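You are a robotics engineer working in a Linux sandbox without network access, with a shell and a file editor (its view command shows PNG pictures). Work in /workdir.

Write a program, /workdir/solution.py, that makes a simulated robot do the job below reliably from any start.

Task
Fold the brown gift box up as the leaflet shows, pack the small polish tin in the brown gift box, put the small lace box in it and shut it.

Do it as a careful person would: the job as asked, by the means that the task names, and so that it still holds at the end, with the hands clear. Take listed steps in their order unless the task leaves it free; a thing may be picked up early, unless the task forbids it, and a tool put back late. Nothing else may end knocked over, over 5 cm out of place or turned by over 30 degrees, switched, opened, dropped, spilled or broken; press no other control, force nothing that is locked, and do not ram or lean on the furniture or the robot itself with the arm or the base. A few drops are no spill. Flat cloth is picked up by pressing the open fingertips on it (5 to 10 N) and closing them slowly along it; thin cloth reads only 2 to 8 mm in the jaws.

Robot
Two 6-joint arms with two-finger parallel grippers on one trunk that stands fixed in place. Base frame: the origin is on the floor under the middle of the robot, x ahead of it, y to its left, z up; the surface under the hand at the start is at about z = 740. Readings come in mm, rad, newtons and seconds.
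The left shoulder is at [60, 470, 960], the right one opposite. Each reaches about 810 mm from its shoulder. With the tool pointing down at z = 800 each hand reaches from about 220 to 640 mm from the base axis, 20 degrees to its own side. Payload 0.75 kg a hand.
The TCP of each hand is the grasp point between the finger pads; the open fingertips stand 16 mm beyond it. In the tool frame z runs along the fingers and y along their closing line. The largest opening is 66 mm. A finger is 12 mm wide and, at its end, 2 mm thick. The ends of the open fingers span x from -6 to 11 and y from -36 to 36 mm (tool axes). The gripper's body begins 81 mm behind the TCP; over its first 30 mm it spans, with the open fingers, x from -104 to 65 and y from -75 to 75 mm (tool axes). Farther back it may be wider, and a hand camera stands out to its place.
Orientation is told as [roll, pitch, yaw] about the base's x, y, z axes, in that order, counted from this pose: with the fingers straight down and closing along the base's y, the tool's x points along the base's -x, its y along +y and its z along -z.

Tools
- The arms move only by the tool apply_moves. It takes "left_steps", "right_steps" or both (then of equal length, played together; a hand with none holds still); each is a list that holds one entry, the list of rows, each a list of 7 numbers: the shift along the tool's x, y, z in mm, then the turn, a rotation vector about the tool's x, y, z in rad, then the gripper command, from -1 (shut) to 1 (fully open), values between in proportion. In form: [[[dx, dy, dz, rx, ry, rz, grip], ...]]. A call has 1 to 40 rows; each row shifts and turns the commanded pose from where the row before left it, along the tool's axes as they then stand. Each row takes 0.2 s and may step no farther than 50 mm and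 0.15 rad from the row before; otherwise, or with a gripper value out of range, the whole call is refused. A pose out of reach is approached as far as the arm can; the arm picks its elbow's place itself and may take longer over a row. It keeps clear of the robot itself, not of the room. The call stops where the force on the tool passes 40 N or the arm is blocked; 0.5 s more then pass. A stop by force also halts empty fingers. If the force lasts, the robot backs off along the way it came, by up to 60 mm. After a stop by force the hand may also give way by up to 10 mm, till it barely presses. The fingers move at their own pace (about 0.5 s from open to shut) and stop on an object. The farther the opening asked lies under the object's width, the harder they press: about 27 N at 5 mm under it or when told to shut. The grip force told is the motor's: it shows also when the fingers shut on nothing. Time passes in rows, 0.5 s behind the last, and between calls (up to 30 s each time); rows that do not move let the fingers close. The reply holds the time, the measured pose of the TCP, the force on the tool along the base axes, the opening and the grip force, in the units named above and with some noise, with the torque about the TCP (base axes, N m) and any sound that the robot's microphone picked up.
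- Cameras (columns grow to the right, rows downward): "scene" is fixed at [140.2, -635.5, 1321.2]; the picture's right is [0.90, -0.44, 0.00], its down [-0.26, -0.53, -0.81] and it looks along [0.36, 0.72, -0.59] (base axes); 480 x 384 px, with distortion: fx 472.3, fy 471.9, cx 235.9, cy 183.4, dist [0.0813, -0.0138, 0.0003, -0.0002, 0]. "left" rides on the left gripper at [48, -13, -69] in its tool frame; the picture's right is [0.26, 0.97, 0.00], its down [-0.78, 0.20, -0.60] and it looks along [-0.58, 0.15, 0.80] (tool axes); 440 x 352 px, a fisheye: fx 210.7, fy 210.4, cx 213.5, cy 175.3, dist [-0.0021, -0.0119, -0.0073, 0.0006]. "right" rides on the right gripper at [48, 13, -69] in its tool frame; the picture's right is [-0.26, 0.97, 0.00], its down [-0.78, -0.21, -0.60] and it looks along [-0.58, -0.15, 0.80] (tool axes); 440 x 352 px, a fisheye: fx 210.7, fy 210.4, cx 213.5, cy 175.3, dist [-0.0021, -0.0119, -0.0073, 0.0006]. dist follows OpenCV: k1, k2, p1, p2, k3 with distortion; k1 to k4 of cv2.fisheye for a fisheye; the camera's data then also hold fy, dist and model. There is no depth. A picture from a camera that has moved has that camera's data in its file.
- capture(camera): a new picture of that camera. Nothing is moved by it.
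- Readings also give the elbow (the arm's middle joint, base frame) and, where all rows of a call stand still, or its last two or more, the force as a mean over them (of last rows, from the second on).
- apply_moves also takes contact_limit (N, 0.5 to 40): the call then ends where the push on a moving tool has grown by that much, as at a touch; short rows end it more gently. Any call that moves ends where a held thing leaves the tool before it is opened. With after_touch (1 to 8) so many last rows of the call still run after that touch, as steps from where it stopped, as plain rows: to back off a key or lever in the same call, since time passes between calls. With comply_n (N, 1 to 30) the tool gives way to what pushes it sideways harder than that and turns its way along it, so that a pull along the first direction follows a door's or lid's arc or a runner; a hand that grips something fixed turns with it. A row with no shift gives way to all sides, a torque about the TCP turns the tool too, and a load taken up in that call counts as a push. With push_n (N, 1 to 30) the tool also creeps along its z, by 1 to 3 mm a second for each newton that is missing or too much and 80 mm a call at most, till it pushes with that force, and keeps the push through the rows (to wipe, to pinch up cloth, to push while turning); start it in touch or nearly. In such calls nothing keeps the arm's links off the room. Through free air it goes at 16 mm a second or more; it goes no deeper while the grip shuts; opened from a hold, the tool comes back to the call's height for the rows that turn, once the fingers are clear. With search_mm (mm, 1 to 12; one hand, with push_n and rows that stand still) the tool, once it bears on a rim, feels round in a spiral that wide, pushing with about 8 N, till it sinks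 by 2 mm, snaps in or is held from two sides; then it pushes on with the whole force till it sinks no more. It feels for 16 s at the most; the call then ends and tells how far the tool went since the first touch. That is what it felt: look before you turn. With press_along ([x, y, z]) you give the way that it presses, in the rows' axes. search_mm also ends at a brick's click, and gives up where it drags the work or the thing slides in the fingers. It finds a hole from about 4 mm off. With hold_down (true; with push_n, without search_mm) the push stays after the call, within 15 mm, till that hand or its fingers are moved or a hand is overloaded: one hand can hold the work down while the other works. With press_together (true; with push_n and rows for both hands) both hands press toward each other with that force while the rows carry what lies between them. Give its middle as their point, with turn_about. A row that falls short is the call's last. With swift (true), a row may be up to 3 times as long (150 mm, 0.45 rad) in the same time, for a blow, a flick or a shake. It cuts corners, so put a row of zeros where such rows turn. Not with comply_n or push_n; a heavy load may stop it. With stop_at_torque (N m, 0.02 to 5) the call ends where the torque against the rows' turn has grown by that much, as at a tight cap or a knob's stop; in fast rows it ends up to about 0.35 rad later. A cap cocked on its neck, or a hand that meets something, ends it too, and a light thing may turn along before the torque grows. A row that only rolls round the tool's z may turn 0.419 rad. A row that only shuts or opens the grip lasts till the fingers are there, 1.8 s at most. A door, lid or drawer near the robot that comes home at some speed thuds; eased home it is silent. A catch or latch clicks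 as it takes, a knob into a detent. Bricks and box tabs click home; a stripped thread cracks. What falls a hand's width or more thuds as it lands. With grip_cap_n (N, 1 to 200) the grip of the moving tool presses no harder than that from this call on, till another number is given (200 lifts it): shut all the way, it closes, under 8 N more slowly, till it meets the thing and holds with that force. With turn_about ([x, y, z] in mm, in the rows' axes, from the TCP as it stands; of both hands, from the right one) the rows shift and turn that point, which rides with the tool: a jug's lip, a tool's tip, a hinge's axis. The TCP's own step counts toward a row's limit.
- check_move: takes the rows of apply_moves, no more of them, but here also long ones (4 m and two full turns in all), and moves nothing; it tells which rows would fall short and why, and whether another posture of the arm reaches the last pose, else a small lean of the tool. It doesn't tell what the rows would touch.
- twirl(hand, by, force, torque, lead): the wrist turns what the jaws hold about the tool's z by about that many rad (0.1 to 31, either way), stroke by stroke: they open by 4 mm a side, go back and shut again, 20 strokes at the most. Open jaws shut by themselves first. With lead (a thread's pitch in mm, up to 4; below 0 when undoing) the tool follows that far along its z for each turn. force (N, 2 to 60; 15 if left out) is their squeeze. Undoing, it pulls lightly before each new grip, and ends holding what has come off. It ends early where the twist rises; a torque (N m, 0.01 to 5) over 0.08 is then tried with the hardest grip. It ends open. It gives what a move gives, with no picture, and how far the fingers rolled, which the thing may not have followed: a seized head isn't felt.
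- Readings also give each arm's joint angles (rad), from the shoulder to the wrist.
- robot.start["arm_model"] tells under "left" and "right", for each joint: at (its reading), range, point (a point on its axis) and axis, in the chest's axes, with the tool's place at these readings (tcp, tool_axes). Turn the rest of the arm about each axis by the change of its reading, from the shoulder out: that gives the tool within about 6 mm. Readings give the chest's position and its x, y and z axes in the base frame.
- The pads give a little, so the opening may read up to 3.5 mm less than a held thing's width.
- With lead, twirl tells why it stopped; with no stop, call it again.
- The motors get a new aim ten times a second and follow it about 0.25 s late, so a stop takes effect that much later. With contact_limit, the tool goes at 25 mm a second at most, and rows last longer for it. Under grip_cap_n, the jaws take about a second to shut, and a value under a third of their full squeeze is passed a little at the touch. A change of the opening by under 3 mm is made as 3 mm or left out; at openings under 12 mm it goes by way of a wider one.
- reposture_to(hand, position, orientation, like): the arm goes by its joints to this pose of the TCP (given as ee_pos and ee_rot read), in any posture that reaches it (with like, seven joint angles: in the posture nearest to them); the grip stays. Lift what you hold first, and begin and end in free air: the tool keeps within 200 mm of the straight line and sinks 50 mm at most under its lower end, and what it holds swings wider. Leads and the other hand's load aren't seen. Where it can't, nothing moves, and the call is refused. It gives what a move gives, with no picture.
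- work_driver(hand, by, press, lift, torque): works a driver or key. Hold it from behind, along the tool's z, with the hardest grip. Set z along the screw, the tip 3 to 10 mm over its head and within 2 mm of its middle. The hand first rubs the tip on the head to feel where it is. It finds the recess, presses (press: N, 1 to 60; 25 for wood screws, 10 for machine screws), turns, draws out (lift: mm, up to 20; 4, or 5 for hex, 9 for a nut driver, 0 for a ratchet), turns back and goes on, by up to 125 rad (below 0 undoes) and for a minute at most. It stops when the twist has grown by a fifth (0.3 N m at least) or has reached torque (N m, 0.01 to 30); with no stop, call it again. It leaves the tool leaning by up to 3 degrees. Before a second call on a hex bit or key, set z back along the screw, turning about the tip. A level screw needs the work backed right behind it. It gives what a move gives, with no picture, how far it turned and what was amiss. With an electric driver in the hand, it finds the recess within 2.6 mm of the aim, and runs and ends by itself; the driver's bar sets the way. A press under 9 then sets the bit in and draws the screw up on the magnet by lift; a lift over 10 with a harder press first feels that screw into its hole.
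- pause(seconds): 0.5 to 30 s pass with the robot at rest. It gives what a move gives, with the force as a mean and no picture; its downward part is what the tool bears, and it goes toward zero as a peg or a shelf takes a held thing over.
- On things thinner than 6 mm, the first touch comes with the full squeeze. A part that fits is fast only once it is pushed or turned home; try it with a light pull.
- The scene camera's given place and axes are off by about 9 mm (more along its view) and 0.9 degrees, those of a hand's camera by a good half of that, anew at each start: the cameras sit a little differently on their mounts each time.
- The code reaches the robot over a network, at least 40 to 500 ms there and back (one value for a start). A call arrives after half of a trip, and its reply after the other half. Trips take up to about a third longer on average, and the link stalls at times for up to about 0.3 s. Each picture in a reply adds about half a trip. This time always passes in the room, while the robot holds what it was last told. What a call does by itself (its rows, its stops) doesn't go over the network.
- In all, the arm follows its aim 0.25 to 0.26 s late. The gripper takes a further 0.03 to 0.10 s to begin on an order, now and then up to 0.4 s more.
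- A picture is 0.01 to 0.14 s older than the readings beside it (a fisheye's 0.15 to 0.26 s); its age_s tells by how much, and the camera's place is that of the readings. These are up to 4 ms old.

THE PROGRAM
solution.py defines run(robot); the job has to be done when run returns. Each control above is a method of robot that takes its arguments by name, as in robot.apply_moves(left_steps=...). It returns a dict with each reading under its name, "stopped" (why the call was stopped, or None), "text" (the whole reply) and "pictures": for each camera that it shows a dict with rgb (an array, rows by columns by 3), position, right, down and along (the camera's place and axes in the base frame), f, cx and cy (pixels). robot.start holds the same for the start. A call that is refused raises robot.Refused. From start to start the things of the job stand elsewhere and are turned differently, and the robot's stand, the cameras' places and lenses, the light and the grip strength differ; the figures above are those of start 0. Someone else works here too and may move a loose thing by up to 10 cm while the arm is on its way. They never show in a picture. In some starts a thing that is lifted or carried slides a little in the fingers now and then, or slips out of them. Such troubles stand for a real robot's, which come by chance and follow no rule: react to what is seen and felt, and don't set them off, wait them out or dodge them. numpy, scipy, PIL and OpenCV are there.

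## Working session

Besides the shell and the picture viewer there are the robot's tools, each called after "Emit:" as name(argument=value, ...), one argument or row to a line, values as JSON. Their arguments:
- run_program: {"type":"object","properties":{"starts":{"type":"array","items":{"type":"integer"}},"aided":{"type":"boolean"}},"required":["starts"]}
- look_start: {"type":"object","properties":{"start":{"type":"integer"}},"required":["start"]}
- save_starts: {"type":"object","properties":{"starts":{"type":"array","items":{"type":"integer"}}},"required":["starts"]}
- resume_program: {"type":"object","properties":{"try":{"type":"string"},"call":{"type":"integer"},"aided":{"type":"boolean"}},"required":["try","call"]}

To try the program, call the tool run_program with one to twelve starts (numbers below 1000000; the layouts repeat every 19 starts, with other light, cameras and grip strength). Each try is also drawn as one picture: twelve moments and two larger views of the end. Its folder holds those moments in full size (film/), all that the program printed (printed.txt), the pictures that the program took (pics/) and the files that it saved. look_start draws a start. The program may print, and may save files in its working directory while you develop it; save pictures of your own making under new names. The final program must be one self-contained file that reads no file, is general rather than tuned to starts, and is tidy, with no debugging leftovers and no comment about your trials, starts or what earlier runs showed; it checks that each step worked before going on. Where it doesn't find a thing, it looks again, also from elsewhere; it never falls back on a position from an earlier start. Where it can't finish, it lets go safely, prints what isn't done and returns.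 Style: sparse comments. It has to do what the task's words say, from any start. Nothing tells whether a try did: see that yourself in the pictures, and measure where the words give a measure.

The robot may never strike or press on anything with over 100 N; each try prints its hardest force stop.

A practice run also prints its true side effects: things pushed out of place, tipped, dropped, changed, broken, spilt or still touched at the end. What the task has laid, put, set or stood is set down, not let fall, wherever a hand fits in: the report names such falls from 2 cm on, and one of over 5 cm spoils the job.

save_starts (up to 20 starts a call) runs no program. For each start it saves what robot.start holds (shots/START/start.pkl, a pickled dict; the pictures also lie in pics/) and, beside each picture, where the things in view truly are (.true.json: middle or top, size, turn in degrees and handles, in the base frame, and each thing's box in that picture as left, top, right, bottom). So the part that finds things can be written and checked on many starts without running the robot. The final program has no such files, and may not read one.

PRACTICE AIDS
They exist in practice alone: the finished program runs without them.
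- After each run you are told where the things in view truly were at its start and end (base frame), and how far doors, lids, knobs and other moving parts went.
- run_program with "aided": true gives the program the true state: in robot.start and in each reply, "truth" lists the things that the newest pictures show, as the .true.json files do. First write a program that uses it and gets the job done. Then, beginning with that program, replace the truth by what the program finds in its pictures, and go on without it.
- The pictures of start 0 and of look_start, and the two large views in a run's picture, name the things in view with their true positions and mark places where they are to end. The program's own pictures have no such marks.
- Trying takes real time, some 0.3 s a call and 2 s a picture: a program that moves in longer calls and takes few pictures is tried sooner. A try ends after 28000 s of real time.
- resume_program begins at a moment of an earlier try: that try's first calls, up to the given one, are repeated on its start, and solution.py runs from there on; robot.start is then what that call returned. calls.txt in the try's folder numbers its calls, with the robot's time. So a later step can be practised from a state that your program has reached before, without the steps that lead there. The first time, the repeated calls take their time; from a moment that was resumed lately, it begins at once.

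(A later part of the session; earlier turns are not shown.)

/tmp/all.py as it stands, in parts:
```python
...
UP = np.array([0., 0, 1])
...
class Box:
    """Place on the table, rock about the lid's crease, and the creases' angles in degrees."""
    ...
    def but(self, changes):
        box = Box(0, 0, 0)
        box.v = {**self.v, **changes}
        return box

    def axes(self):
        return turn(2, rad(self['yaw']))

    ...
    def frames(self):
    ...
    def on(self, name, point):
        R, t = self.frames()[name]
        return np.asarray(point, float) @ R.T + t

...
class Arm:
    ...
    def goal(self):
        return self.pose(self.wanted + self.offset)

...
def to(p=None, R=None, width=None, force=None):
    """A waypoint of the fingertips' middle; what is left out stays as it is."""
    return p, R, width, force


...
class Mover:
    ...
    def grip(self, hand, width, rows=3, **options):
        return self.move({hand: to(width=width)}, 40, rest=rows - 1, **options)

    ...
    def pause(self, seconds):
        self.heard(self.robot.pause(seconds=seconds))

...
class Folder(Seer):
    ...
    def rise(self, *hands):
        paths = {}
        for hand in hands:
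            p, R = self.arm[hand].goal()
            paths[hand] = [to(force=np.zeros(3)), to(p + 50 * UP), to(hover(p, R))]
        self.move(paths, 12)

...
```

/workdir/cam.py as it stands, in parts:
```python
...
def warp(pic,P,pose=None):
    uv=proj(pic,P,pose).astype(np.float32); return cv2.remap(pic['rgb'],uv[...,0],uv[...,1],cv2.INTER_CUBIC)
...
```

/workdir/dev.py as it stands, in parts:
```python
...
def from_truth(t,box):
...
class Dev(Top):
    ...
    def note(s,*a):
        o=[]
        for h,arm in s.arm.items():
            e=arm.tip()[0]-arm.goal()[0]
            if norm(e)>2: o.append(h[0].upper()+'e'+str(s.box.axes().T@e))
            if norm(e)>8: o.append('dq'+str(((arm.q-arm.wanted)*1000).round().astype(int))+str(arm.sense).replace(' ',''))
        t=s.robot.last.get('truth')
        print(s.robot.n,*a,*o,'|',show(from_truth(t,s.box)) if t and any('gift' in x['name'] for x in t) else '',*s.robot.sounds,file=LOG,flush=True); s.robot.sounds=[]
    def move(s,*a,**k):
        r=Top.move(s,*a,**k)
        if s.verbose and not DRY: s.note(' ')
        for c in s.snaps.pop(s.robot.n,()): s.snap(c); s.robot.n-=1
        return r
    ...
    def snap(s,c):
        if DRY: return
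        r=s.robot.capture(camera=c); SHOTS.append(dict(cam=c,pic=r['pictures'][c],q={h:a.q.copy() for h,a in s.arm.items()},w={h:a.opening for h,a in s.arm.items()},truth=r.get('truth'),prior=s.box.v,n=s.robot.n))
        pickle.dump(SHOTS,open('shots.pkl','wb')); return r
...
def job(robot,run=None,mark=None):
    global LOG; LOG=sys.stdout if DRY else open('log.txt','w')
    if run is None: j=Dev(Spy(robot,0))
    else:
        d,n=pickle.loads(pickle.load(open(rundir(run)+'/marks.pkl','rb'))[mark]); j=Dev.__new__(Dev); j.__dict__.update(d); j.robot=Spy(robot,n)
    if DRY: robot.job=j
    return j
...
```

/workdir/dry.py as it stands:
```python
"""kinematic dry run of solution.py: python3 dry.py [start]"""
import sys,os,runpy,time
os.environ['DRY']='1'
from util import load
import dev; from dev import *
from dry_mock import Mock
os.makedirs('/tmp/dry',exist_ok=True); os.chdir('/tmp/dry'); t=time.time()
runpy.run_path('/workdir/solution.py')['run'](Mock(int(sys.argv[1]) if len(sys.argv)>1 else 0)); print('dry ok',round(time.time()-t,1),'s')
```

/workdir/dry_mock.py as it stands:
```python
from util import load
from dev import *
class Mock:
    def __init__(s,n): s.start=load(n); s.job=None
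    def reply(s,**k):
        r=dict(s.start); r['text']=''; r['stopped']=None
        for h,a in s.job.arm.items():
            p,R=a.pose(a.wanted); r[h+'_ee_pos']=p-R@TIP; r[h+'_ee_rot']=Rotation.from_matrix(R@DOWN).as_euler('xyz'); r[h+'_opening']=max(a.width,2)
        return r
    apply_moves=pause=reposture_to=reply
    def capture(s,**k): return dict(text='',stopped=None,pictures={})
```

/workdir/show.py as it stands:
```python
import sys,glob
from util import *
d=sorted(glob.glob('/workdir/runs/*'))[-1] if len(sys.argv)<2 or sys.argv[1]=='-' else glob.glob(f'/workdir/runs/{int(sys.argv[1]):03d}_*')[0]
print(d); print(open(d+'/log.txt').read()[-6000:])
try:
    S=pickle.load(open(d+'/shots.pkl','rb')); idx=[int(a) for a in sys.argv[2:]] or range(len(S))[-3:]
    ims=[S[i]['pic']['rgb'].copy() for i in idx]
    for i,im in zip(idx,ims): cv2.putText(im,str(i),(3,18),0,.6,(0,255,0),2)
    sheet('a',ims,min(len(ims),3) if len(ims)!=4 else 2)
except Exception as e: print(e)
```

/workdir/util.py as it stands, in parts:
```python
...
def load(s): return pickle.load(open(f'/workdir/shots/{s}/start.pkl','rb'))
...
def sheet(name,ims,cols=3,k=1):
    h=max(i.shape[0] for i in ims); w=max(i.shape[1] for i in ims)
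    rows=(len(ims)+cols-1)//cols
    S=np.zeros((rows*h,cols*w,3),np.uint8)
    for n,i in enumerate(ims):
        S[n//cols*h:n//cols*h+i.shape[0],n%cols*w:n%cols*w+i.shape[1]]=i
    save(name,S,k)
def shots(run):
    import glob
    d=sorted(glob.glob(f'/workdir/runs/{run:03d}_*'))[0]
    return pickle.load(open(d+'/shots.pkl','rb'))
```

View /workdir/v/a.png

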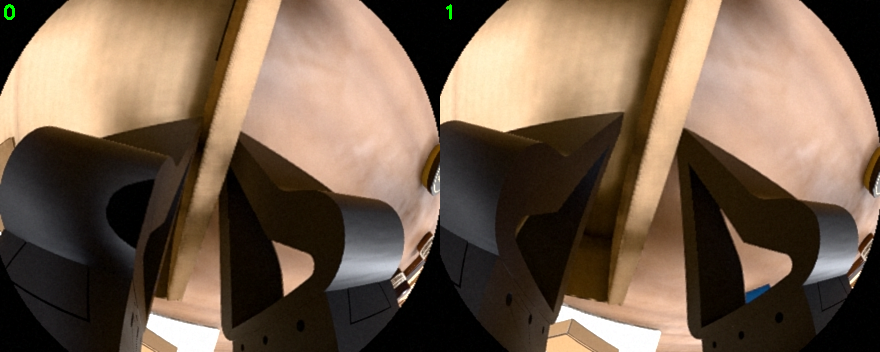

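```bash
cd /workdir && cat util.py cam.py; python3 - <<'E'
import pickle,glob
for r in(29,30,31,32,33,34,35):
    try:
        S=pickle.load(open(glob.glob(f'/workdir/runs/{r:03d}_*')[0]+'/shots.pkl','rb'))
        print(r,[(i,s['cam'],s['n']) for i,s in enumerate(S)])
    except Exception as e: print(r,e)
E
```

```text
import numpy as np, cv2, pickle, json
from PIL import Image
def load(s): return pickle.load(open(f'/workdir/shots/{s}/start.pkl','rb'))
def truth(s):
    out={}
    for c in ('scene','left','right'):
        for t in json.load(open(f'/workdir/shots/{s}/pics/000_{c}.true.json'))['things']:
            out.setdefault(t['name'],t)
    return out
def save(name,img,k=1):
    if k!=1: img=cv2.resize(img,None,fx=k,fy=k,interpolation=cv2.INTER_CUBIC)
    Image.fromarray(img).save(f'/workdir/v/{name}.png')
def sheet(name,ims,cols=3,k=1):
    h=max(i.shape[0] for i in ims); w=max(i.shape[1] for i in ims)
    rows=(len(ims)+cols-1)//cols
    S=np.zeros((rows*h,cols*w,3),np.uint8)
    for n,i in enumerate(ims):
        S[n//cols*h:n//cols*h+i.shape[0],n%cols*w:n%cols*w+i.shape[1]]=i
    save(name,S,k)
def shots(run):
    import glob
    d=sorted(glob.glob(f'/workdir/runs/{run:03d}_*'))[0]
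    return pickle.load(open(d+'/shots.pkl','rb'))
import numpy as np, cv2
from scipy.spatial.transform import Rotation as Rot
def campose(pic):
    M=np.column_stack([pic['right'],pic['down'],pic['along']]); u,_,vt=np.linalg.svd(M)
    return u@vt,np.array(pic['position'],float)
def proj_c(pic,q):
    d=pic['dist']; z=q[...,2]
    if pic['model']=='fisheye':
        r=np.hypot(q[...,0],q[...,1])+1e-9; t=np.arctan2(r,z); t2=t*t
        s=t*(1+t2*(d[0]+t2*(d[1]+t2*(d[2]+t2*d[3]))))/r
        x,y=q[...,0]*s,q[...,1]*s
    else:
        z=np.maximum(z,1); x,y=q[...,0]/z,q[...,1]/z; r2=np.minimum(x*x+y*y,2); k=1+r2*(d[0]+r2*(d[1]+r2*d[4]))
        x,y=x*k+2*d[2]*x*y+d[3]*(r2+2*x*x),y*k+d[2]*(r2+2*y*y)+2*d[3]*x*y
    return np.stack([pic['cx']+pic['f']*x,pic['cy']+pic['fy']*y],-1)
def proj(pic,P,pose=None):
    R,p=pose or campose(pic); return proj_c(pic,(np.asarray(P,float)-p)@R)
def warp(pic,P,pose=None):
    uv=proj(pic,P,pose).astype(np.float32); return cv2.remap(pic['rgb'],uv[...,0],uv[...,1],cv2.INTER_CUBIC)
def Rz(a): return np.array([[np.cos(a),-np.sin(a),0],[np.sin(a),np.cos(a),0],[0,0,1]])
29 [(0, 'right', 35), (1, 'left', 57), (2, 'right', 58), (3, 'left', 62), (4, 'left', 85), (5, 'right', 86), (6, 'left', 101), (7, 'right', 102), (8, 'left', 119), (9, 'right', 120), (10, 'left', 128), (11, 'right', 129), (12, 'left', 146), (13, 'right', 147), (14, 'left', 164), (15, 'right', 165), (16, 'left', 169), (17, 'left', 187), (18, 'right', 188), (19, 'left', 209), (20, 'right', 210)]
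30 [Errno 2] No such file or directory: '/workdir/runs/030_start0/shots.pkl'
31 [(0, 'scene', 205), (1, 'left', 206), (2, 'left', 212), (3, 'right', 213)]
32 [(0, 'scene', 199), (1, 'left', 200), (2, 'left', 206), (3, 'right', 207)]
33 [(0, 'left', 201)]
34 [(0, 'left', 201), (1, 'left', 209)]
35 [(0, 'left', 205), (1, 'left', 211)]
```

```bash
cd /workdir && python3 - <<'E'
from util import *
S=shots(29); T=shots(35); U=shots(34)
up=lambda im,x,y,w,h,k: cv2.resize(im[y:y+h,x:x+w],None,fx=k,fy=k,interpolation=cv2.INTER_CUBIC)
sheet('a',[S[16]['pic']['rgb'],S[17]['pic']['rgb'],S[18]['pic']['rgb'],up(T[0]['pic']['rgb'],170,0,110,88,4),up(T[1]['pic']['rgb'],170,0,110,88,4),up(U[1]['pic']['rgb'],170,0,110,88,4)],3)
E
```

```text
(no output)
```

View /workdir/v/a.png

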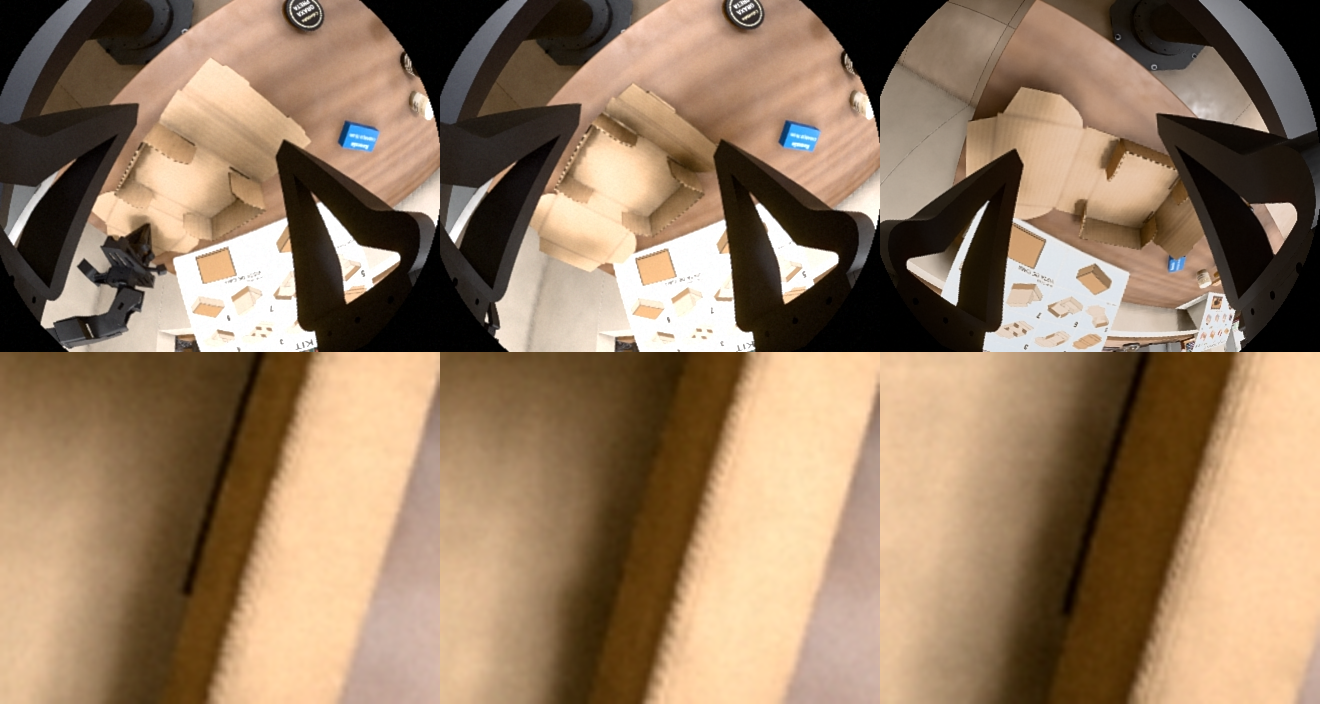

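```bash
cd /workdir && for r in 029 030 031 032; do echo == $r; grep -n "wt=" runs/${r}_start0/log.txt | tail -22 | sed -e 's/[LR]e\[[^]]*\]//g' -e 's/dq\[[^]]*\]\[[01]*\]//g' -e 's/x=.*yaw=[0-9.]*//' -e 's/lid=[0-9]* lf=[0-9]*//' | cut -c1-120| head -16; done
```

```text
== 029
28:180 top  |  fw=84 wt=7 iw=6  rs=85 rfe=89 rbe=90 ls=80 lfe=92 lbe=80
36:197     |  fw=64 wt=2  rs=85 rfe=89 rbe=90 ls=80 lfe=92 lbe=80
37:198     |  fw=80 wt=4 iw=3  rs=85 rfe=89 rbe=90 ls=80 lfe=92 lbe=80
38:199    |  fw=91 wt=13 iw=11  rs=84 rfe=103 rbe=90 ls=80 lfe=97 lbe=80
39:200     |  fw=92 wt=41 iw=13  rs=84 rfe=117 rbe=90 ls=80 lfe=103 lbe=80
40:201     |  fw=92 wt=61 iw=28  rs=84 rfe=104 rbe=90 ls=84 lfe=104 lbe=80
41:202     |  fw=88 wt=96 iw=42  rs=90 rfe=90 rbe=90 ls=90 lfe=90 lbe=80
42:203      |  fw=89 wt=93 iw=67  rs=90 rfe=90 rbe=90 ls=90 lfe=90 lbe=80
43:204      |  fw=89 wt=93 iw=68  rs=90 rfe=90 rbe=90 ls=90 lfe=90 lbe=80
44:204 pinched 18.2    |  fw=89 wt=93 iw=68  rs=90 rfe=90 rbe=90 ls=90 lfe=90 lbe=80
45:205      |  fw=88 wt=92 iw=61  rs=90 rfe=90 rbe=90 ls=90 lfe=90 lbe=80
46:206    |  z=13 rock=24 fw=87 wt=86 iw=56  rs=90 rfe=90 rbe=89 ls=89 lfe=89 lbe=80
47:210 look#20  fw=52 wt=52 iw=35  rs=90 rfe=89 rbe=89 ls=85 lfe=89 lbe=80
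== 030
6:197     |  fw=64 wt=2  rs=85 rfe=89 rbe=90 ls=80 lfe=92 lbe=80
7:198     |  fw=81 wt=4 iw=3  rs=85 rfe=89 rbe=90 ls=80 lfe=92 lbe=80
8:199     |  fw=91 wt=12 iw=10  rs=84 rfe=100 rbe=90 ls=80 lfe=95 lbe=80
9:200     |  fw=92 wt=40 iw=13  rs=84 rfe=113 rbe=90 ls=80 lfe=101 lbe=80
10:201     |  fw=91 wt=67 iw=22  rs=85 rfe=101 rbe=90 ls=85 lfe=103 lbe=80
11:202     |  fw=89 wt=98 iw=36  rs=90 rfe=91 rbe=90 ls=91 lfe=92 lbe=80
== 031
6:197     |  fw=65 wt=2 iw=2  rs=85 rfe=89 rbe=90 ls=80 lfe=92 lbe=80
7:198     |  fw=81 wt=4 iw=3  rs=85 rfe=89 rbe=90 ls=80 lfe=92 lbe=80
8:199     |  fw=91 wt=13 iw=11  rs=84 rfe=101 rbe=90 ls=80 lfe=95 lbe=80
9:200     |  fw=92 wt=41 iw=13  rs=84 rfe=114 rbe=90 ls=80 lfe=102 lbe=80
10:201     |  fw=91 wt=63 iw=26  rs=84 rfe=102 rbe=90 ls=85 lfe=103 lbe=80
11:202     |  fw=90 wt=97 iw=38  rs=90 rfe=93 rbe=90 ls=90 lfe=93 lbe=80
12:203    |  fw=90 wt=98 iw=56  rs=90 rfe=92 rbe=90 ls=90 lfe=92 lbe=80
13:204     |  z=-4 rock=5 fw=89 wt=87 iw=76 bw=5  rs=90 rfe=90 rbe=90 ls=90 lfe=90 lbe=80
14:204 pinched 17.9   |  z=-4 rock=5 fw=89 wt=87 iw=76 bw=5  rs=90 rfe=90 rbe=90 ls=90 lfe=90 lbe=80
16:207     |  fw=87 wt=83 iw=63  rs=90 rfe=90 rbe=90 ls=89 lfe=89 lbe=80
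17:208     |  fw=52 wt=53 iw=40  rs=90 rfe=89 rbe=90 ls=84 lfe=89 lbe=80
18:209       |  fw=52 wt=53 iw=40  rs=90 rfe=89 rbe=90 ls=84 lfe=89 lbe=80
19:213 look#3  fw=52 wt=53 iw=40  rs=90 rfe=89 rbe=90 ls=84 lfe=89 lbe=80
== 032
5:196     |  fw=91 wt=13 iw=11  rs=84 rfe=102 rbe=90 ls=80 lfe=96 lbe=80
6:197     |  fw=89 wt=71 iw=85  rs=88 rfe=91 rbe=90 ls=88 lfe=91 lbe=80
8:198     |  fw=90 wt=68 iw=112  rs=88 rfe=90 rbe=90 ls=88 lfe=90 lbe=80
9:198 pinched 8.4 23.7   |  fw=90 wt=68 iw=112  rs=88 rfe=90 rbe=90 ls=88 lfe=90 lbe=80
11:201     |  fw=88 wt=62 iw=98  rs=88 rfe=90 rbe=90 ls=88 lfe=89 lbe=80
12:202    |  fw=52 wt=37 iw=61  rs=88 rfe=89 rbe=90 ls=84 lfe=89 lbe=80
13:203    |  fw=52 wt=37 iw=61  rs=88 rfe=89 rbe=90 ls=84 lfe=89 lbe=80
14:207 look#3  fw=52 wt=37 iw=61  rs=88 rfe=89 rbe=90 ls=84 lfe=89 lbe=80
```

```bash
cd /workdir && cat > solution.py <<'E'
import sys; sys.path.insert(0,'/workdir')
from dev import *
import dev
@guarded
def run(robot):
    j=job(robot,35,'top'); h='left'; a=j.arm[h]; o='right'
    def n(w):
        t=j.robot.last.get('truth')
        if not t: return
        b=from_truth(t,j.box); R,t0=b.frames()['base']; tab=R.T@(b.on('inner wall',[0,-170.5,0])-t0)
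        print(j.robot.n,w,a.opening,j.robot.last.get(h+'_grip_force'),'Fz',j.robot.last[o+'_ft_force'][2],'tab y %.2f z %.2f'%(tab[1],tab[2]+1.4),*['%.1f'%b[k] for k in('front wall','wall top','inner wall','left side','right side','left front ear','right front ear')],*j.robot.sounds,file=dev.LOG,flush=True); j.robot.sounds=[]
    j.pause(.5); n('start')
    j.grip(h,0,6,grip_cap_n=3); n('cap3')
    for f in(10,14):
        j.move({o:to(force=-f*UP)},5,rest=2); n(f)
    j.grip(h,14,6,grip_cap_n=200); n('14')
    for f in(8,4):
        j.move({o:to(force=-f*UP)},5,rest=2); n(f)
    j.move({o:to(force=-10*UP)},5,rest=2); n(10)
    for c in(2,4,6,9,13,20):
        j.grip(h,0,6,grip_cap_n=c); n('cap%d'%c)
    j.grip(h,0,6,grip_cap_n=3); n('cap3')
    for f in(20,28,34,40):
        j.move({o:to(force=-f*UP)},5,rest=2); n(f)
E
python3 dry.py | tail -3
```

```text
dry ok 0.0 s
```

Emit:
resume_program(
  try="035_start0",
  call=205,
  aided=true,
)

```text
start 0: the program ran to its end; ended at 543 s after 17 calls; force stops 0; side effects: care box front is still touched; care box roll is still touched; care box inner is still touched; picture: runs/036_start0/film.png
truly, at the start (base frame, mm): brown gift box middle [395.0, 29.0, 741.0], turned 175.0 degrees; small polish tin middle [316.0, 283.0, 749.0], turned -86.0 degrees; brown gift box inside top [395.0, 28.0, 743.0], turned 175.0 degrees; small lace box middle [538.0, 285.0, 749.0], turned -131.0 degrees; shoe cream jar middle [378.0, 455.0, 766.0], turned -85.0 degrees; shoe cream jar middle [463.0, 455.0, 766.0], turned -100.0 degrees; brown gift box right back ear middle [277.0, -50.0, 741.0], turned to 0.0 degrees (shut 90.0, open 0.0); brown gift box right side middle [285.0, 40.0, 741.0],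 turned to 0.0 degrees (shut 90.0, open 0.0); shoe cream jar middle [548.0, 455.0, 766.0], turned -70.0 degrees; brown gift box back wall middle [387.0, -61.0, 741.0], turned to -0.0 degrees (shut 90.0, open 0.0); brown gift box right lid wing middle [279.0, -140.0, 741.0], turned to 0.0 degrees (shut 90.0, open 0.0); foot rest middle [403.0, 540.0, 753.0], turned 0.0 degrees; brown gift box lid middle [379.0, -146.0, 741.0], turned to -0.0 degrees (shut 90.0, open 0.0); brown gift box right front ear middle [293.0, 132.0, 741.0], turned to -0.0 degrees (shut 90.0, open 0.0); brown gift box inner wall middle [408.0, 174.0, 741.0], turned to -0.0 degrees (shut 90.0, open 0.0); thumb nut middle [528.0, 540.0, 747.0], turned 0.0 degrees
truly, at the end (base frame, mm): brown gift box middle [425.0, 4.0, 742.0], turned -164.0 degrees; small polish tin middle [316.0, 283.0, 749.0], turned -86.0 degrees; brown gift box inside top [426.0, 3.0, 743.0], turned -164.0 degrees; small lace box middle [538.0, 285.0, 749.0], turned -131.0 degrees; brown gift box inner wall middle [409.0, 62.0, 768.0], turned to 107.0 degrees (shut 90.0, open 0.0); brown gift box front wall middle [407.0, 68.0, 766.0], turned to 90.5 degrees (shut 90.0, open 0.0); brown gift box wall top middle [408.0, 65.0, 791.0], turned to 73.2 degrees (shut 90.0, open 0.0); brown gift box right side middle [342.0, -20.0, 766.0], turned to 88.5 degrees (shut 90.0, open 0.0); brown gift box left side middle [509.0, 29.0, 766.0], turned to 88.5 degrees (shut 90.0, open 0.0); brown gift box right back ear middle [385.0, -73.0, 766.0], turned to 89.6 degrees (shut 90.0, open 0.0); brown gift box left back ear middle [502.0, -44.0, 766.0], turned to 80.3 degrees (shut 90.0, open 0.0); brown gift box back wall middle [451.0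, -83.0, 742.0], turned to -0.0 degrees (shut 90.0, open 0.0); brown gift box lid middle [474.0, -163.0, 759.0], turned to 16.0 degrees (shut 90.0, open 0.0); brown gift box right lid wing middle [379.0, -193.0, 759.0], turned to 0.1 degrees (shut 90.0, open 0.0); brown gift box left lid wing middle [571.0, -137.0, 760.0], turned to 0.0 degrees (shut 90.0, open 0.0); leaflet middle [719.0, -6.0, 873.0], turned -97.0 degrees
truly, parts that move: brown gift box right back ear turns from 90 (shut) to 0 (open) degrees: 0 at the start, 0 to 89.6 on the way, 89.6 at the end; brown gift box right side turns from 90 (shut) to 0 (open) degrees: 0 at the start, 0 to 88.5 on the way, 88.5 at the end; brown gift box back wall turns from 90 (shut) to 0 (open) degrees: -0 at the start, -0 to -0 on the way, -0 at the end; brown gift box right lid wing turns from 90 (shut) to 0 (open) degrees: 0 at the start, 0 to 0.1 on the way, 0.1 at the end; brown gift box lid turns from 90 (shut) to 0 (open) degrees: -0 at the start, -0 to 16 on the way, 16 at the end; brown gift box right front ear turns from 90 (shut) to 0 (open) degrees: -0 at the start, -0 to 90.1 on the way, 90 at the end; brown gift box inner wall turns from 90 (shut) to 0 (open) degrees: -0 at the start, -0 to 112.1 on the way, 107 at the end; brown gift box front wall turns from 90 (shut) to 0 (open) degrees: 90.5 at the start, 89.5 to 90.5 on the way, 90.5 at the end
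```

```bash
cd /workdir && python3 show.py - | cut -c1-220
```

```text
/workdir/runs/036_start0
206 start 8.4 23.3 Fz 7.6 tab y -60.39 z 2.75 90.4 67.8 112.1 88.3 88.3 91.9 89.9
207   Le[-1.8  0.6  4.6] Re[ 0.6  2.  -2.3] | x=425.5 y=4.0 yaw=194.8 fw=90 wt=68 iw=112 lid=16 lf=6 rs=88 rfe=90 rbe=90 ls=88 lfe=92 lbe=80
207 cap3 9.1 4.8 Fz 8.6 tab y -60.47 z 2.73 90.5 67.9 112.1 88.3 88.3 91.9 90.0
208   Le[-1.8  0.7  4.6] Re[ 0.6  2.1 -2.4] | x=425.5 y=3.9 yaw=194.7 fw=90 wt=68 iw=112 lid=16 lf=6 rs=88 rfe=90 rbe=90 ls=88 lfe=92 lbe=80
208 10 9.1 4.5 Fz 12.4 tab y -60.38 z 2.72 90.5 68.0 111.9 88.3 88.3 91.9 90.0
209   Le[-1.5  0.8  4.4] Re[ 0.8  2.2 -2.4] | x=425.4 y=3.8 yaw=194.7 fw=90 wt=69 iw=111 lid=16 lf=6 rs=88 rfe=90 rbe=90 ls=88 lfe=92 lbe=80
209 14 9.1 4.5 Fz 15.6 tab y -60.35 z 2.64 90.5 68.7 111.2 88.3 88.3 91.9 90.0
210   Le[-0.9  1.1  3.9] Re[ 1.3  2.5 -2.6] | x=425.6 y=5.0 yaw=195.8 fw=90 wt=70 iw=105 lid=16 lf=5 rs=88 rfe=90 rbe=90 ls=88 lfe=92 lbe=80
210 14 12.5 2.4 Fz 16.2 tab y -55.77 z 2.72 90.5 69.6 105.0 88.4 88.4 91.9 90.1
211   Le[-0.9  1.1  3.7] Re[ 0.7  1.7 -1.9] | x=426.0 y=4.7 yaw=195.7 fw=90 wt=69 iw=106 lid=16 lf=5 rs=88 rfe=90 rbe=90 ls=88 lfe=92 lbe=80
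211 8 12.5 2.2 Fz -0.7 tab y -56.24 z 2.90 89.5 69.3 105.8 88.3 88.4 91.9 89.6
212   Le[-0.9  1.2  3.6] | x=426.0 y=4.7 yaw=195.7 fw=90 wt=69 iw=106 lid=16 lf=6 rs=88 rfe=90 rbe=90 ls=88 lfe=92 lbe=80
212 4 12.5 2.7 Fz -2.9 tab y -56.07 z 2.94 89.5 69.1 105.8 88.3 88.4 91.9 89.6
213   Re[ 0.5  3.  -2.3] | x=425.9 y=4.6 yaw=195.8 fw=90 wt=69 iw=106 lid=16 lf=5 rs=88 rfe=90 rbe=90 ls=88 lfe=92 lbe=80
213 10 15.2 0.1 Fz 15.3 tab y -56.23 z 2.79 90.3 69.0 106.1 88.2 88.4 91.9 89.8
214   Re[ 0.6  3.2 -2.4] | x=426.0 y=5.6 yaw=196.6 fw=90 wt=69 iw=106 lid=16 lf=6 rs=88 rfe=90 rbe=90 ls=88 lfe=92 lbe=80
214 cap2 12.9 1.4 Fz 14.8 tab y -55.95 z 2.74 90.5 69.3 105.5 88.2 88.4 91.9 90.0
215   Re[ 0.6  3.3 -2.5] | x=426.0 y=5.6 yaw=196.6 fw=90 wt=69 iw=106 lid=16 lf=6 rs=88 rfe=90 rbe=90 ls=88 lfe=92 lbe=80
215 cap4 12.9 2.4 Fz 15.6 tab y -56.04 z 2.72 90.5 69.4 105.5 88.2 88.3 91.9 90.0
216   Re[ 0.6  3.3 -2.5] | x=426.0 y=5.6 yaw=196.6 fw=90 wt=70 iw=107 lid=16 lf=5 rs=88 rfe=90 rbe=90 ls=88 lfe=92 lbe=80
216 cap6 11.8 4.8 Fz 14.8 tab y -57.15 z 2.64 90.5 69.5 106.7 88.3 88.4 91.9 90.0
217   Re[ 0.7  3.4 -2.5] | x=426.0 y=5.6 yaw=196.6 fw=90 wt=70 iw=108 lid=16 lf=5 rs=88 rfe=90 rbe=90 ls=88 lfe=92 lbe=80
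217 cap9 10.6 7.3 Fz 14.5 tab y -57.92 z 2.60 90.5 69.5 107.6 88.3 88.4 91.9 90.0
218   Re[ 0.7  3.4 -2.4] | x=425.8 y=4.7 yaw=196.1 fw=90 wt=70 iw=110 lid=16 lf=6 rs=88 rfe=90 rbe=90 ls=88 lfe=92 lbe=80
218 cap13 8.7 12.3 Fz 14.4 tab y -60.40 z 2.54 90.4 69.8 110.2 88.4 88.4 91.9 89.9
219   Re[ 0.7  3.4 -2.4] | x=425.8 y=4.7 yaw=196.1 fw=90 wt=70 iw=110 lid=16 lf=6 rs=88 rfe=90 rbe=90 ls=88 lfe=92 lbe=80
219 cap20 8.7 16.2 Fz 14.8 tab y -60.40 z 2.54 90.4 69.8 110.2 88.4 88.4 91.9 89.9
220   Re[ 0.8  3.4 -2.4] | x=425.8 y=4.7 yaw=196.1 fw=90 wt=70 iw=110 lid=16 lf=6 rs=88 rfe=90 rbe=90 ls=88 lfe=92 lbe=80
220 cap3 9.1 4.6 Fz 14.7 tab y -60.47 z 2.50 90.4 70.1 110.0 88.4 88.4 91.9 89.9
221   Re[ 0.9  3.8 -2.7] | x=425.8 y=4.7 yaw=196.1 fw=90 wt=71 iw=109 lid=16 lf=6 rs=88 rfe=90 rbe=90 ls=88 lfe=92 lbe=80
221 20 9.1 4.3 Fz 21.3 tab y -60.43 z 2.38 90.5 71.1 109.0 88.4 88.4 91.9 90.0
Traceback (most recent call last):
  File "/workdir/dev.py", line 42, in move
    r=Top.move(s,*a,**k)
  File "/tmp/all.py", line 338, in move
    reply = self.send({h: way + way[-1:] * rest for h, way in dense.items()}, **options)
  File "/workdir/dev.py", line 48, in send
    r=Top.send(s,rows,**k)
  File "/tmp/all.py", line 312, in send
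    raise Trouble('move cut short: ' + str(reply['stopped'] or 'out of reach'))
dev.Trouble: move cut short: out of reach

[Errno 2] No such file or directory: '/workdir/runs/036_start0/shots.pkl'
```

```bash
cd /workdir
python3 - <<'E'
from util import *
from cam import *
import dev
S=shots(29)
ims=[]
for i in(0,3,1,2,4,5):
    s=S[i]; box=dev.from_truth(s['truth'],dev.Box(0,0,0).but(s['prior']))
    X,Y=np.meshgrid(np.arange(-90,90,.4),np.arange(-110,-20,.4))
    P=box.on('base',np.stack([X,Y,0*X+1.4],-1))
    im=warp(s['pic'],P); cv2.putText(im,str(i),(3,18),0,.6,(0,255,0),2); ims.append(im)
sheet('a',ims,3)
E
```

```text
(no output)
```

View /workdir/v/a.png

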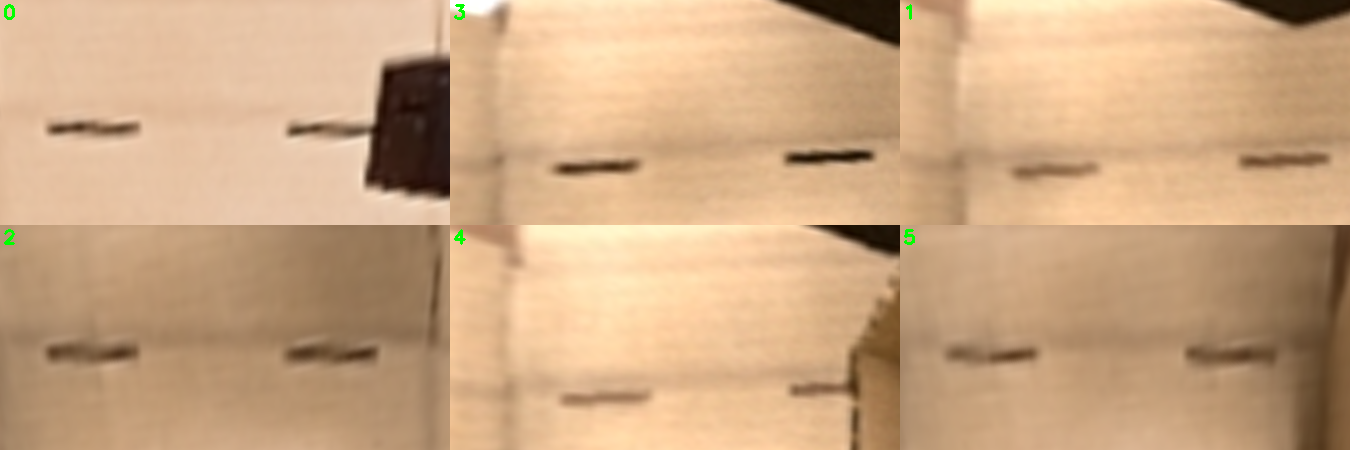

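```bash
cd /workdir && cat >> dev.py <<'E'
def tabnote(j,w,h='left'):
    t=j.robot.last.get('truth')
    if not t: return
    b=from_truth(t,j.box); R,t0=b.frames()['base']; tab=R.T@(b.on('inner wall',[0,-170.5,0])-t0)
    print(j.robot.n,w,j.arm[h].opening,j.robot.last.get(h+'_grip_force'),'tab y %.2f z %.2f'%(tab[1],tab[2]+1.4),*['%.1f'%b[k] for k in('front wall','wall top','inner wall','left side','right side','left front ear','right front ear','rock')],*j.robot.sounds,file=LOG,flush=True); j.robot.sounds=[]
E
cat > solution.py <<'E'
import sys; sys.path.insert(0,'/workdir')
from dev import *
@guarded
def run(robot):
    j=job(robot,35,'top'); h='left'; a=j.arm[h]; o='right'; j.verbose=False
    n=lambda w: tabnote(j,w)
    j.grip(h,0,6,grip_cap_n=3); n('cap3')
    j.move({o:to(force=-14*UP)},5,rest=2); n(14)
    j.grip(h,14,6,grip_cap_n=200); n('14')
    for c in(6,8,9,9.5,10,10.5,11,11.5,12,13):
        j.grip(h,0,6,grip_cap_n=c); n('cap%.1f'%c)
    for c in(2.5,2,1.5,1):
        j.grip(h,0,8,grip_cap_n=c); n('cap%.1f'%c)
    j.move({o:to(force=-4*UP)},5,rest=2); n(4)
    j.pause(1); n('p')
    j.move({o:to(force=-14*UP)},5,rest=2); n(14)
    j.snap(h)
E
python3 dry.py | tail -3
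```

```text
dry ok 0.1 s
```

Emit:
resume_program(
  try="035_start0",
  call=205,
  aided=true,
)

```text
start 0: the program ran to its end; ended at 553 s after 21 calls; force stops 0; side effects: care box front is still touched; care box roll is still touched; care box inner is still touched; picture: runs/037_start0/film.png
truly, at the start (base frame, mm): brown gift box middle [395.0, 29.0, 741.0], turned 175.0 degrees; small polish tin middle [316.0, 283.0, 749.0], turned -86.0 degrees; brown gift box inside top [395.0, 28.0, 743.0], turned 175.0 degrees; small lace box middle [538.0, 285.0, 749.0], turned -131.0 degrees; shoe cream jar middle [378.0, 455.0, 766.0], turned -85.0 degrees; shoe cream jar middle [463.0, 455.0, 766.0], turned -100.0 degrees; brown gift box right back ear middle [277.0, -50.0, 741.0], turned to 0.0 degrees (shut 90.0, open 0.0); brown gift box right side middle [285.0, 40.0, 741.0], turned to 0.0 degrees (shut 90.0, open 0.0); shoe cream jar middle [548.0, 455.0, 766.0], turned -70.0 degrees; brown gift box back wall middle [387.0, -61.0, 741.0], turned to -0.0 degrees (shut 90.0, open 0.0); brown gift box right lid wing middle [279.0, -140.0, 741.0], turned to 0.0 degrees (shut 90.0, open 0.0); foot rest middle [403.0, 540.0, 753.0], turned 0.0 degrees; brown gift box lid middle [379.0, -146.0, 741.0], turned to -0.0 degrees (shut 90.0, open 0.0); brown gift box right front ear middle [293.0, 132.0, 741.0], turned to -0.0 degrees (shut 90.0, open 0.0); brown gift box inner wall middle [408.0, 174.0, 741.0], turned to -0.0 degrees (shut 90.0, open 0.0); thumb nut middle [528.0, 540.0, 747.0], turned 0.0 degrees
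truly, at the end (base frame, mm): brown gift box middle [425.0, 2.0, 742.0], turned -165.0 degrees; small polish tin middle [316.0, 283.0, 749.0], turned -86.0 degrees; brown gift box inside top [425.0, 1.0, 743.0], turned -165.0 degrees; small lace box middle [538.0, 285.0, 749.0], turned -131.0 degrees; brown gift box inner wall middle [409.0, 60.0, 768.0], turned to 109.7 degrees (shut 90.0, open 0.0); brown gift box front wall middle [407.0, 67.0, 766.0], turned to 90.5 degrees (shut 90.0, open 0.0); brown gift box wall top middle [408.0, 63.0, 791.0], turned to 70.4 degrees (shut 90.0, open 0.0); brown gift box right side middle [340.0, -20.0, 766.0], turned to 88.4 degrees (shut 90.0, open 0.0); brown gift box left side middle [509.0, 25.0, 766.0], turned to 88.4 degrees (shut 90.0, open 0.0); brown gift box right back ear middle [383.0, -74.0, 766.0], turned to 89.6 degrees (shut 90.0, open 0.0); brown gift box left back ear middle [501.0, -47.0, 766.0], turned to 80.3 degrees (shut 90.0, open 0.0); brown gift box back wall middle [448.0, -85.0, 741.0], turned to -0.0 degrees (shut 90.0, open 0.0); brown gift box lid middle [469.0, -166.0, 758.0], turned to 15.9 degrees (shut 90.0, open 0.0); brown gift box right lid wing middle [374.0, -194.0, 759.0], turned to 0.1 degrees (shut 90.0, open 0.0); brown gift box left lid wing middle [567.0, -142.0, 759.0], turned to 0.0 degrees (shut 90.0, open 0.0); leaflet middle [719.0, -6.0, 873.0], turned -97.0 degrees
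truly, parts that move: brown gift box right back ear turns from 90 (shut) to 0 (open) degrees: 0 at the start, 0 to 89.6 on the way, 89.6 at the end; brown gift box right side turns from 90 (shut) to 0 (open) degrees: 0 at the start, 0 to 88.4 on the way, 88.4 at the end; brown gift box back wall turns from 90 (shut) to 0 (open) degrees: -0 at the start, -0 to -0 on the way, -0 at the end; brown gift box right lid wing turns from 90 (shut) to 0 (open) degrees: 0 at the start, 0 to 0.1 on the way, 0.1 at the end; brown gift box lid turns from 90 (shut) to 0 (open) degrees: -0 at the start, -0 to 15.9 on the way, 15.9 at the end; brown gift box right front ear turns from 90 (shut) to 0 (open) degrees: -0 at the start, -0 to -0 on the way, -0 at the end; brown gift box inner wall turns from 90 (shut) to 0 (open) degrees: -0 at the start, -0 to 112.1 on the way, 109.7 at the end; brown gift box front wall turns from 90 (shut) to 0 (open) degrees: 90.4 at the start, 90.3 to 90.5 on the way, 90.5 at the end
```

```bash
cd /workdir && python3 show.py - | cut -c1-220
```

```text
/workdir/runs/037_start0
206 cap3 9.1 4.7 tab y -60.47 z 2.73 90.5 67.9 112.1 88.3 88.3 91.9 89.4 -0.1
207 14 9.1 5.1 tab y -60.45 z 2.68 90.5 68.4 111.6 88.3 88.3 91.9 89.4 0.0
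208 14 14.4 1.0 tab y -53.40 z 3.04 90.5 69.1 102.7 88.3 88.3 91.9 89.4 0.1
209 cap6.0 11.8 7.1 tab y -56.13 z 2.73 90.5 69.3 105.7 88.3 88.4 91.9 89.4 -0.0
210 cap8.0 11.8 7.3 tab y -56.13 z 2.73 90.5 69.3 105.7 88.3 88.4 91.9 89.4 -0.0
211 cap9.0 8.4 16.2 tab y -60.47 z 2.49 90.5 70.1 110.0 88.4 88.4 91.9 89.4 0.1
212 cap9.5 8.4 16.4 tab y -60.38 z 2.49 90.5 70.1 109.9 88.4 88.4 91.9 89.4 0.0
213 cap10.0 8.4 16.5 tab y -60.47 z 2.48 90.5 70.2 109.9 88.4 88.4 91.9 89.4 0.0
214 cap10.5 8.4 16.3 tab y -60.47 z 2.48 90.5 70.2 109.9 88.4 88.4 91.9 89.4 0.0
215 cap11.0 8.4 16.0 tab y -60.38 z 2.48 90.5 70.2 109.8 88.4 88.4 91.9 89.4 0.0
216 cap11.5 8.4 16.0 tab y -60.38 z 2.48 90.5 70.2 109.8 88.4 88.4 91.9 89.4 0.0
217 cap12.0 8.4 16.3 tab y -60.46 z 2.47 90.5 70.3 109.8 88.4 88.4 91.9 89.4 0.0
218 cap13.0 8.4 17.0 tab y -60.46 z 2.47 90.5 70.3 109.8 88.4 88.4 91.9 89.4 -0.0
219 cap2.5 8.4 16.0 tab y -60.38 z 2.47 90.5 70.3 109.7 88.4 88.4 91.9 89.4 0.0
220 cap2.0 8.4 16.1 tab y -60.46 z 2.46 90.5 70.4 109.7 88.4 88.4 91.9 89.4 0.0
221 cap1.5 8.4 16.2 tab y -60.46 z 2.46 90.5 70.4 109.7 88.4 88.4 91.9 89.4 0.0
222 cap1.0 8.4 16.0 tab y -60.46 z 2.46 90.5 70.4 109.7 88.4 88.4 91.9 89.4 0.0
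223 4 8.4 16.3 tab y -60.54 z 2.45 90.4 70.6 109.6 88.4 88.4 91.9 89.4 0.1
224 p 8.4 16.1 tab y -60.54 z 2.46 90.3 70.6 109.6 88.4 88.4 91.9 89.4 0.1
225 14 8.4 15.5 tab y -60.46 z 2.46 90.5 70.4 109.7 88.4 88.4 91.9 89.4 0.1
```

```bash
cd /workdir && cat > solution.py <<'E'
import sys; sys.path.insert(0,'/workdir')
from dev import *
@guarded
def run(robot):
    j=job(robot,35,'top'); h='left'; a=j.arm[h]; o='right'; j.verbose=False
    n=lambda w: tabnote(j,w)
    j.move({o:to(force=-3*UP)},5,rest=2); n(3)
    for w in(10.5,10,9.5,9,8.5,8):
        j.grip(h,15,3); j.grip(h,w,4); n('w%.1f'%w)
        j.move({o:to(force=-16*UP)},5,rest=2); n('   16N'); j.snap(h)
        j.move({o:to(force=-3*UP)},5,rest=1)
E
python3 dry.py | tail -3
```

```text
dry ok 0.1 s
```

Emit:
resume_program(
  try="035_start0",
  call=205,
  aided=true,
)

```text
start 0: the program ran to its end; ended at 550 s after 23 calls; force stops 0; side effects: care box front is still touched; care box roll is still touched; care box inner is still touched; picture: runs/038_start0/film.png
truly, at the start (base frame, mm): brown gift box middle [395.0, 29.0, 741.0], turned 175.0 degrees; small polish tin middle [316.0, 283.0, 749.0], turned -86.0 degrees; brown gift box inside top [395.0, 28.0, 743.0], turned 175.0 degrees; small lace box middle [538.0, 285.0, 749.0], turned -131.0 degrees; shoe cream jar middle [378.0, 455.0, 766.0], turned -85.0 degrees; shoe cream jar middle [463.0, 455.0, 766.0], turned -100.0 degrees; brown gift box right back ear middle [277.0, -50.0, 741.0], turned to 0.0 degrees (shut 90.0, open 0.0); brown gift box right side middle [285.0, 40.0, 741.0], turned to 0.0 degrees (shut 90.0, open 0.0); shoe cream jar middle [548.0, 455.0, 766.0], turned -70.0 degrees;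 brown gift box back wall middle [387.0, -61.0, 741.0], turned to -0.0 degrees (shut 90.0, open 0.0); brown gift box right lid wing middle [279.0, -140.0, 741.0], turned to 0.0 degrees (shut 90.0, open 0.0); foot rest middle [403.0, 540.0, 753.0], turned 0.0 degrees; brown gift box lid middle [379.0, -146.0, 741.0], turned to -0.0 degrees (shut 90.0, open 0.0); brown gift box right front ear middle [293.0, 132.0, 741.0], turned to -0.0 degrees (shut 90.0, open 0.0); brown gift box inner wall middle [408.0, 174.0, 741.0], turned to -0.0 degrees (shut 90.0, open 0.0); thumb nut middle [528.0, 540.0, 747.0], turned 0.0 degrees
truly, at the end (base frame, mm): brown gift box middle [423.0, 3.0, 743.0], turned -166.0 degrees; small polish tin middle [316.0, 283.0, 749.0], turned -86.0 degrees; brown gift box inside top [423.0, 2.0, 745.0], turned -166.0 degrees; small lace box middle [538.0, 285.0, 749.0], turned -131.0 degrees; brown gift box front wall middle [408.0, 68.0, 768.0], turned to 90.3 degrees (shut 90.0, open 0.0); brown gift box inner wall middle [409.0, 62.0, 771.0], turned to 115.1 degrees (shut 90.0, open 0.0); brown gift box wall top middle [409.0, 65.0, 793.0], turned to 64.6 degrees (shut 90.0, open 0.0); brown gift box right side middle [339.0, -17.0, 770.0], turned to 88.2 degrees (shut 90.0, open 0.0); brown gift box left side middle [508.0, 24.0, 766.0], turned to 88.1 degrees (shut 90.0, open 0.0); brown gift box right back ear middle [380.0, -73.0, 770.0], turned to 89.4 degrees (shut 90.0, open 0.0); brown gift box left back ear middle [499.0, -48.0, 767.0], turned to 79.7 degrees (shut 90.0, open 0.0); brown gift box back wall middle [444.0, -85.0, 743.0], turned to -0.0 degrees (shut 90.0, open 0.0); brown gift box lid middle [464.0, -165.0, 761.0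], turned to 17.0 degrees (shut 90.0, open 0.0); brown gift box right lid wing middle [368.0, -192.0, 765.0], turned to 0.1 degrees (shut 90.0, open 0.0); brown gift box left lid wing middle [562.0, -144.0, 760.0], turned to 0.0 degrees (shut 90.0, open 0.0); leaflet middle [719.0, -6.0, 873.0], turned -97.0 degrees
truly, parts that move: brown gift box right back ear turns from 90 (shut) to 0 (open) degrees: 0 at the start, 0 to 89.6 on the way, 89.4 at the end; brown gift box right side turns from 90 (shut) to 0 (open) degrees: 0 at the start, 0 to 88.3 on the way, 88.2 at the end; brown gift box back wall turns from 90 (shut) to 0 (open) degrees: -0 at the start, -0 to -0 on the way, -0 at the end; brown gift box right lid wing turns from 90 (shut) to 0 (open) degrees: 0 at the start, 0 to 0.1 on the way, 0.1 at the end; brown gift box lid turns from 90 (shut) to 0 (open) degrees: -0 at the start, -0 to 17.1 on the way, 17 at the end; brown gift box right front ear turns from 90 (shut) to 0 (open) degrees: -0 at the start, -0 to -0 on the way, -0 at the end; brown gift box inner wall turns from 90 (shut) to 0 (open) degrees: -0 at the start, -0 to 115.8 on the way, 115.1 at the end; brown gift box front wall turns from 90 (shut) to 0 (open) degrees: 90.4 at the start, 89.5 to 90.6 on the way, 90.3 at the end
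```

```bash
cd /workdir && python3 show.py - | cut -c1-220
```

```text
/workdir/runs/038_start0
206 3 8.4 23.7 tab y -60.48 z 2.74 90.4 67.9 112.1 88.3 88.3 91.9 89.4 -0.0
208 w10.5 8.7 5.7 tab y -60.41 z 3.17 90.3 63.9 115.8 88.1 88.3 91.9 89.4 -0.1
209    16N 10.6 1.4 tab y -58.86 z 3.18 90.5 63.8 114.1 88.1 88.3 91.9 89.4 0.0
213 w10.0 9.1 5.6 tab y -60.43 z 3.05 90.2 65.2 114.6 88.2 88.3 91.9 89.4 0.0
214    16N 8.4 21.8 tab y -60.41 z 2.99 90.4 65.5 114.3 88.2 88.3 91.9 89.4 0.1
218 w9.5 13.3 1.0 tab y -56.11 z 3.41 89.7 64.5 110.2 88.1 88.3 91.9 89.4 0.3
219    16N 10.3 0.5 tab y -59.24 z 3.05 90.6 64.8 113.6 88.2 88.3 91.9 89.4 -0.1
223 w9.0 12.9 1.2 tab y -56.35 z 3.34 89.9 64.6 110.4 88.1 88.3 91.9 89.4 -0.0
224    16N 9.1 3.0 tab y -60.44 z 3.05 90.5 64.9 114.9 88.2 88.3 91.9 89.4 -0.1
Traceback (most recent call last):
  File "/workdir/dev.py", line 42, in move
    r=Top.move(s,*a,**k)
  File "/tmp/all.py", line 338, in move
    reply = self.send({h: way + way[-1:] * rest for h, way in dense.items()}, **options)
  File "/workdir/dev.py", line 48, in send
    r=Top.send(s,rows,**k)
  File "/tmp/all.py", line 312, in send
    raise Trouble('move cut short: ' + str(reply['stopped'] or 'out of reach'))
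dev.Trouble: move cut short: stopped in row 3 (left hand): the held thing left the tool; the commanded pose is now the measured one
```

```bash
cd /workdir && cat > solution.py <<'E'
import sys; sys.path.insert(0,'/workdir')
from dev import *
@guarded
def run(robot):
    j=job(robot,35,'top'); h='left'; a=j.arm[h]; o='right'; j.verbose=False
    n=lambda w: tabnote(j,w)
    p,R=j.arm[o].goal(); y=j.box.axes()[:,1]
    print(j.box.axes().T@R,file=sys.modules['dev'].LOG)
    j.move({o:[to(force=0*UP),to(p+10*UP),to(p+10*UP+7*y)]},5,rest=1,exact=True); j.note('over')
    j.move({o:[to(p+7*y),to(force=-6*UP)]},5,rest=2); n(6); j.note('on'); j.snap(o)
    for f in(12,18):
        j.move({o:to(force=-f*UP)},5,rest=2); n(f)
    j.grip(h,0,6,grip_cap_n=3); n('cap3')
    j.move({o:to(force=-24*UP)},5,rest=2); n(24); j.note('on')
    j.grip(h,26,4,grip_cap_n=200); n('open')
    j.rise(o); n('up')
    j.grip(h,45,4); n('open')
E
python3 dry.py | tail -3
```

```text
207 on | 
211 on | 
dry ok 0.0 s
```

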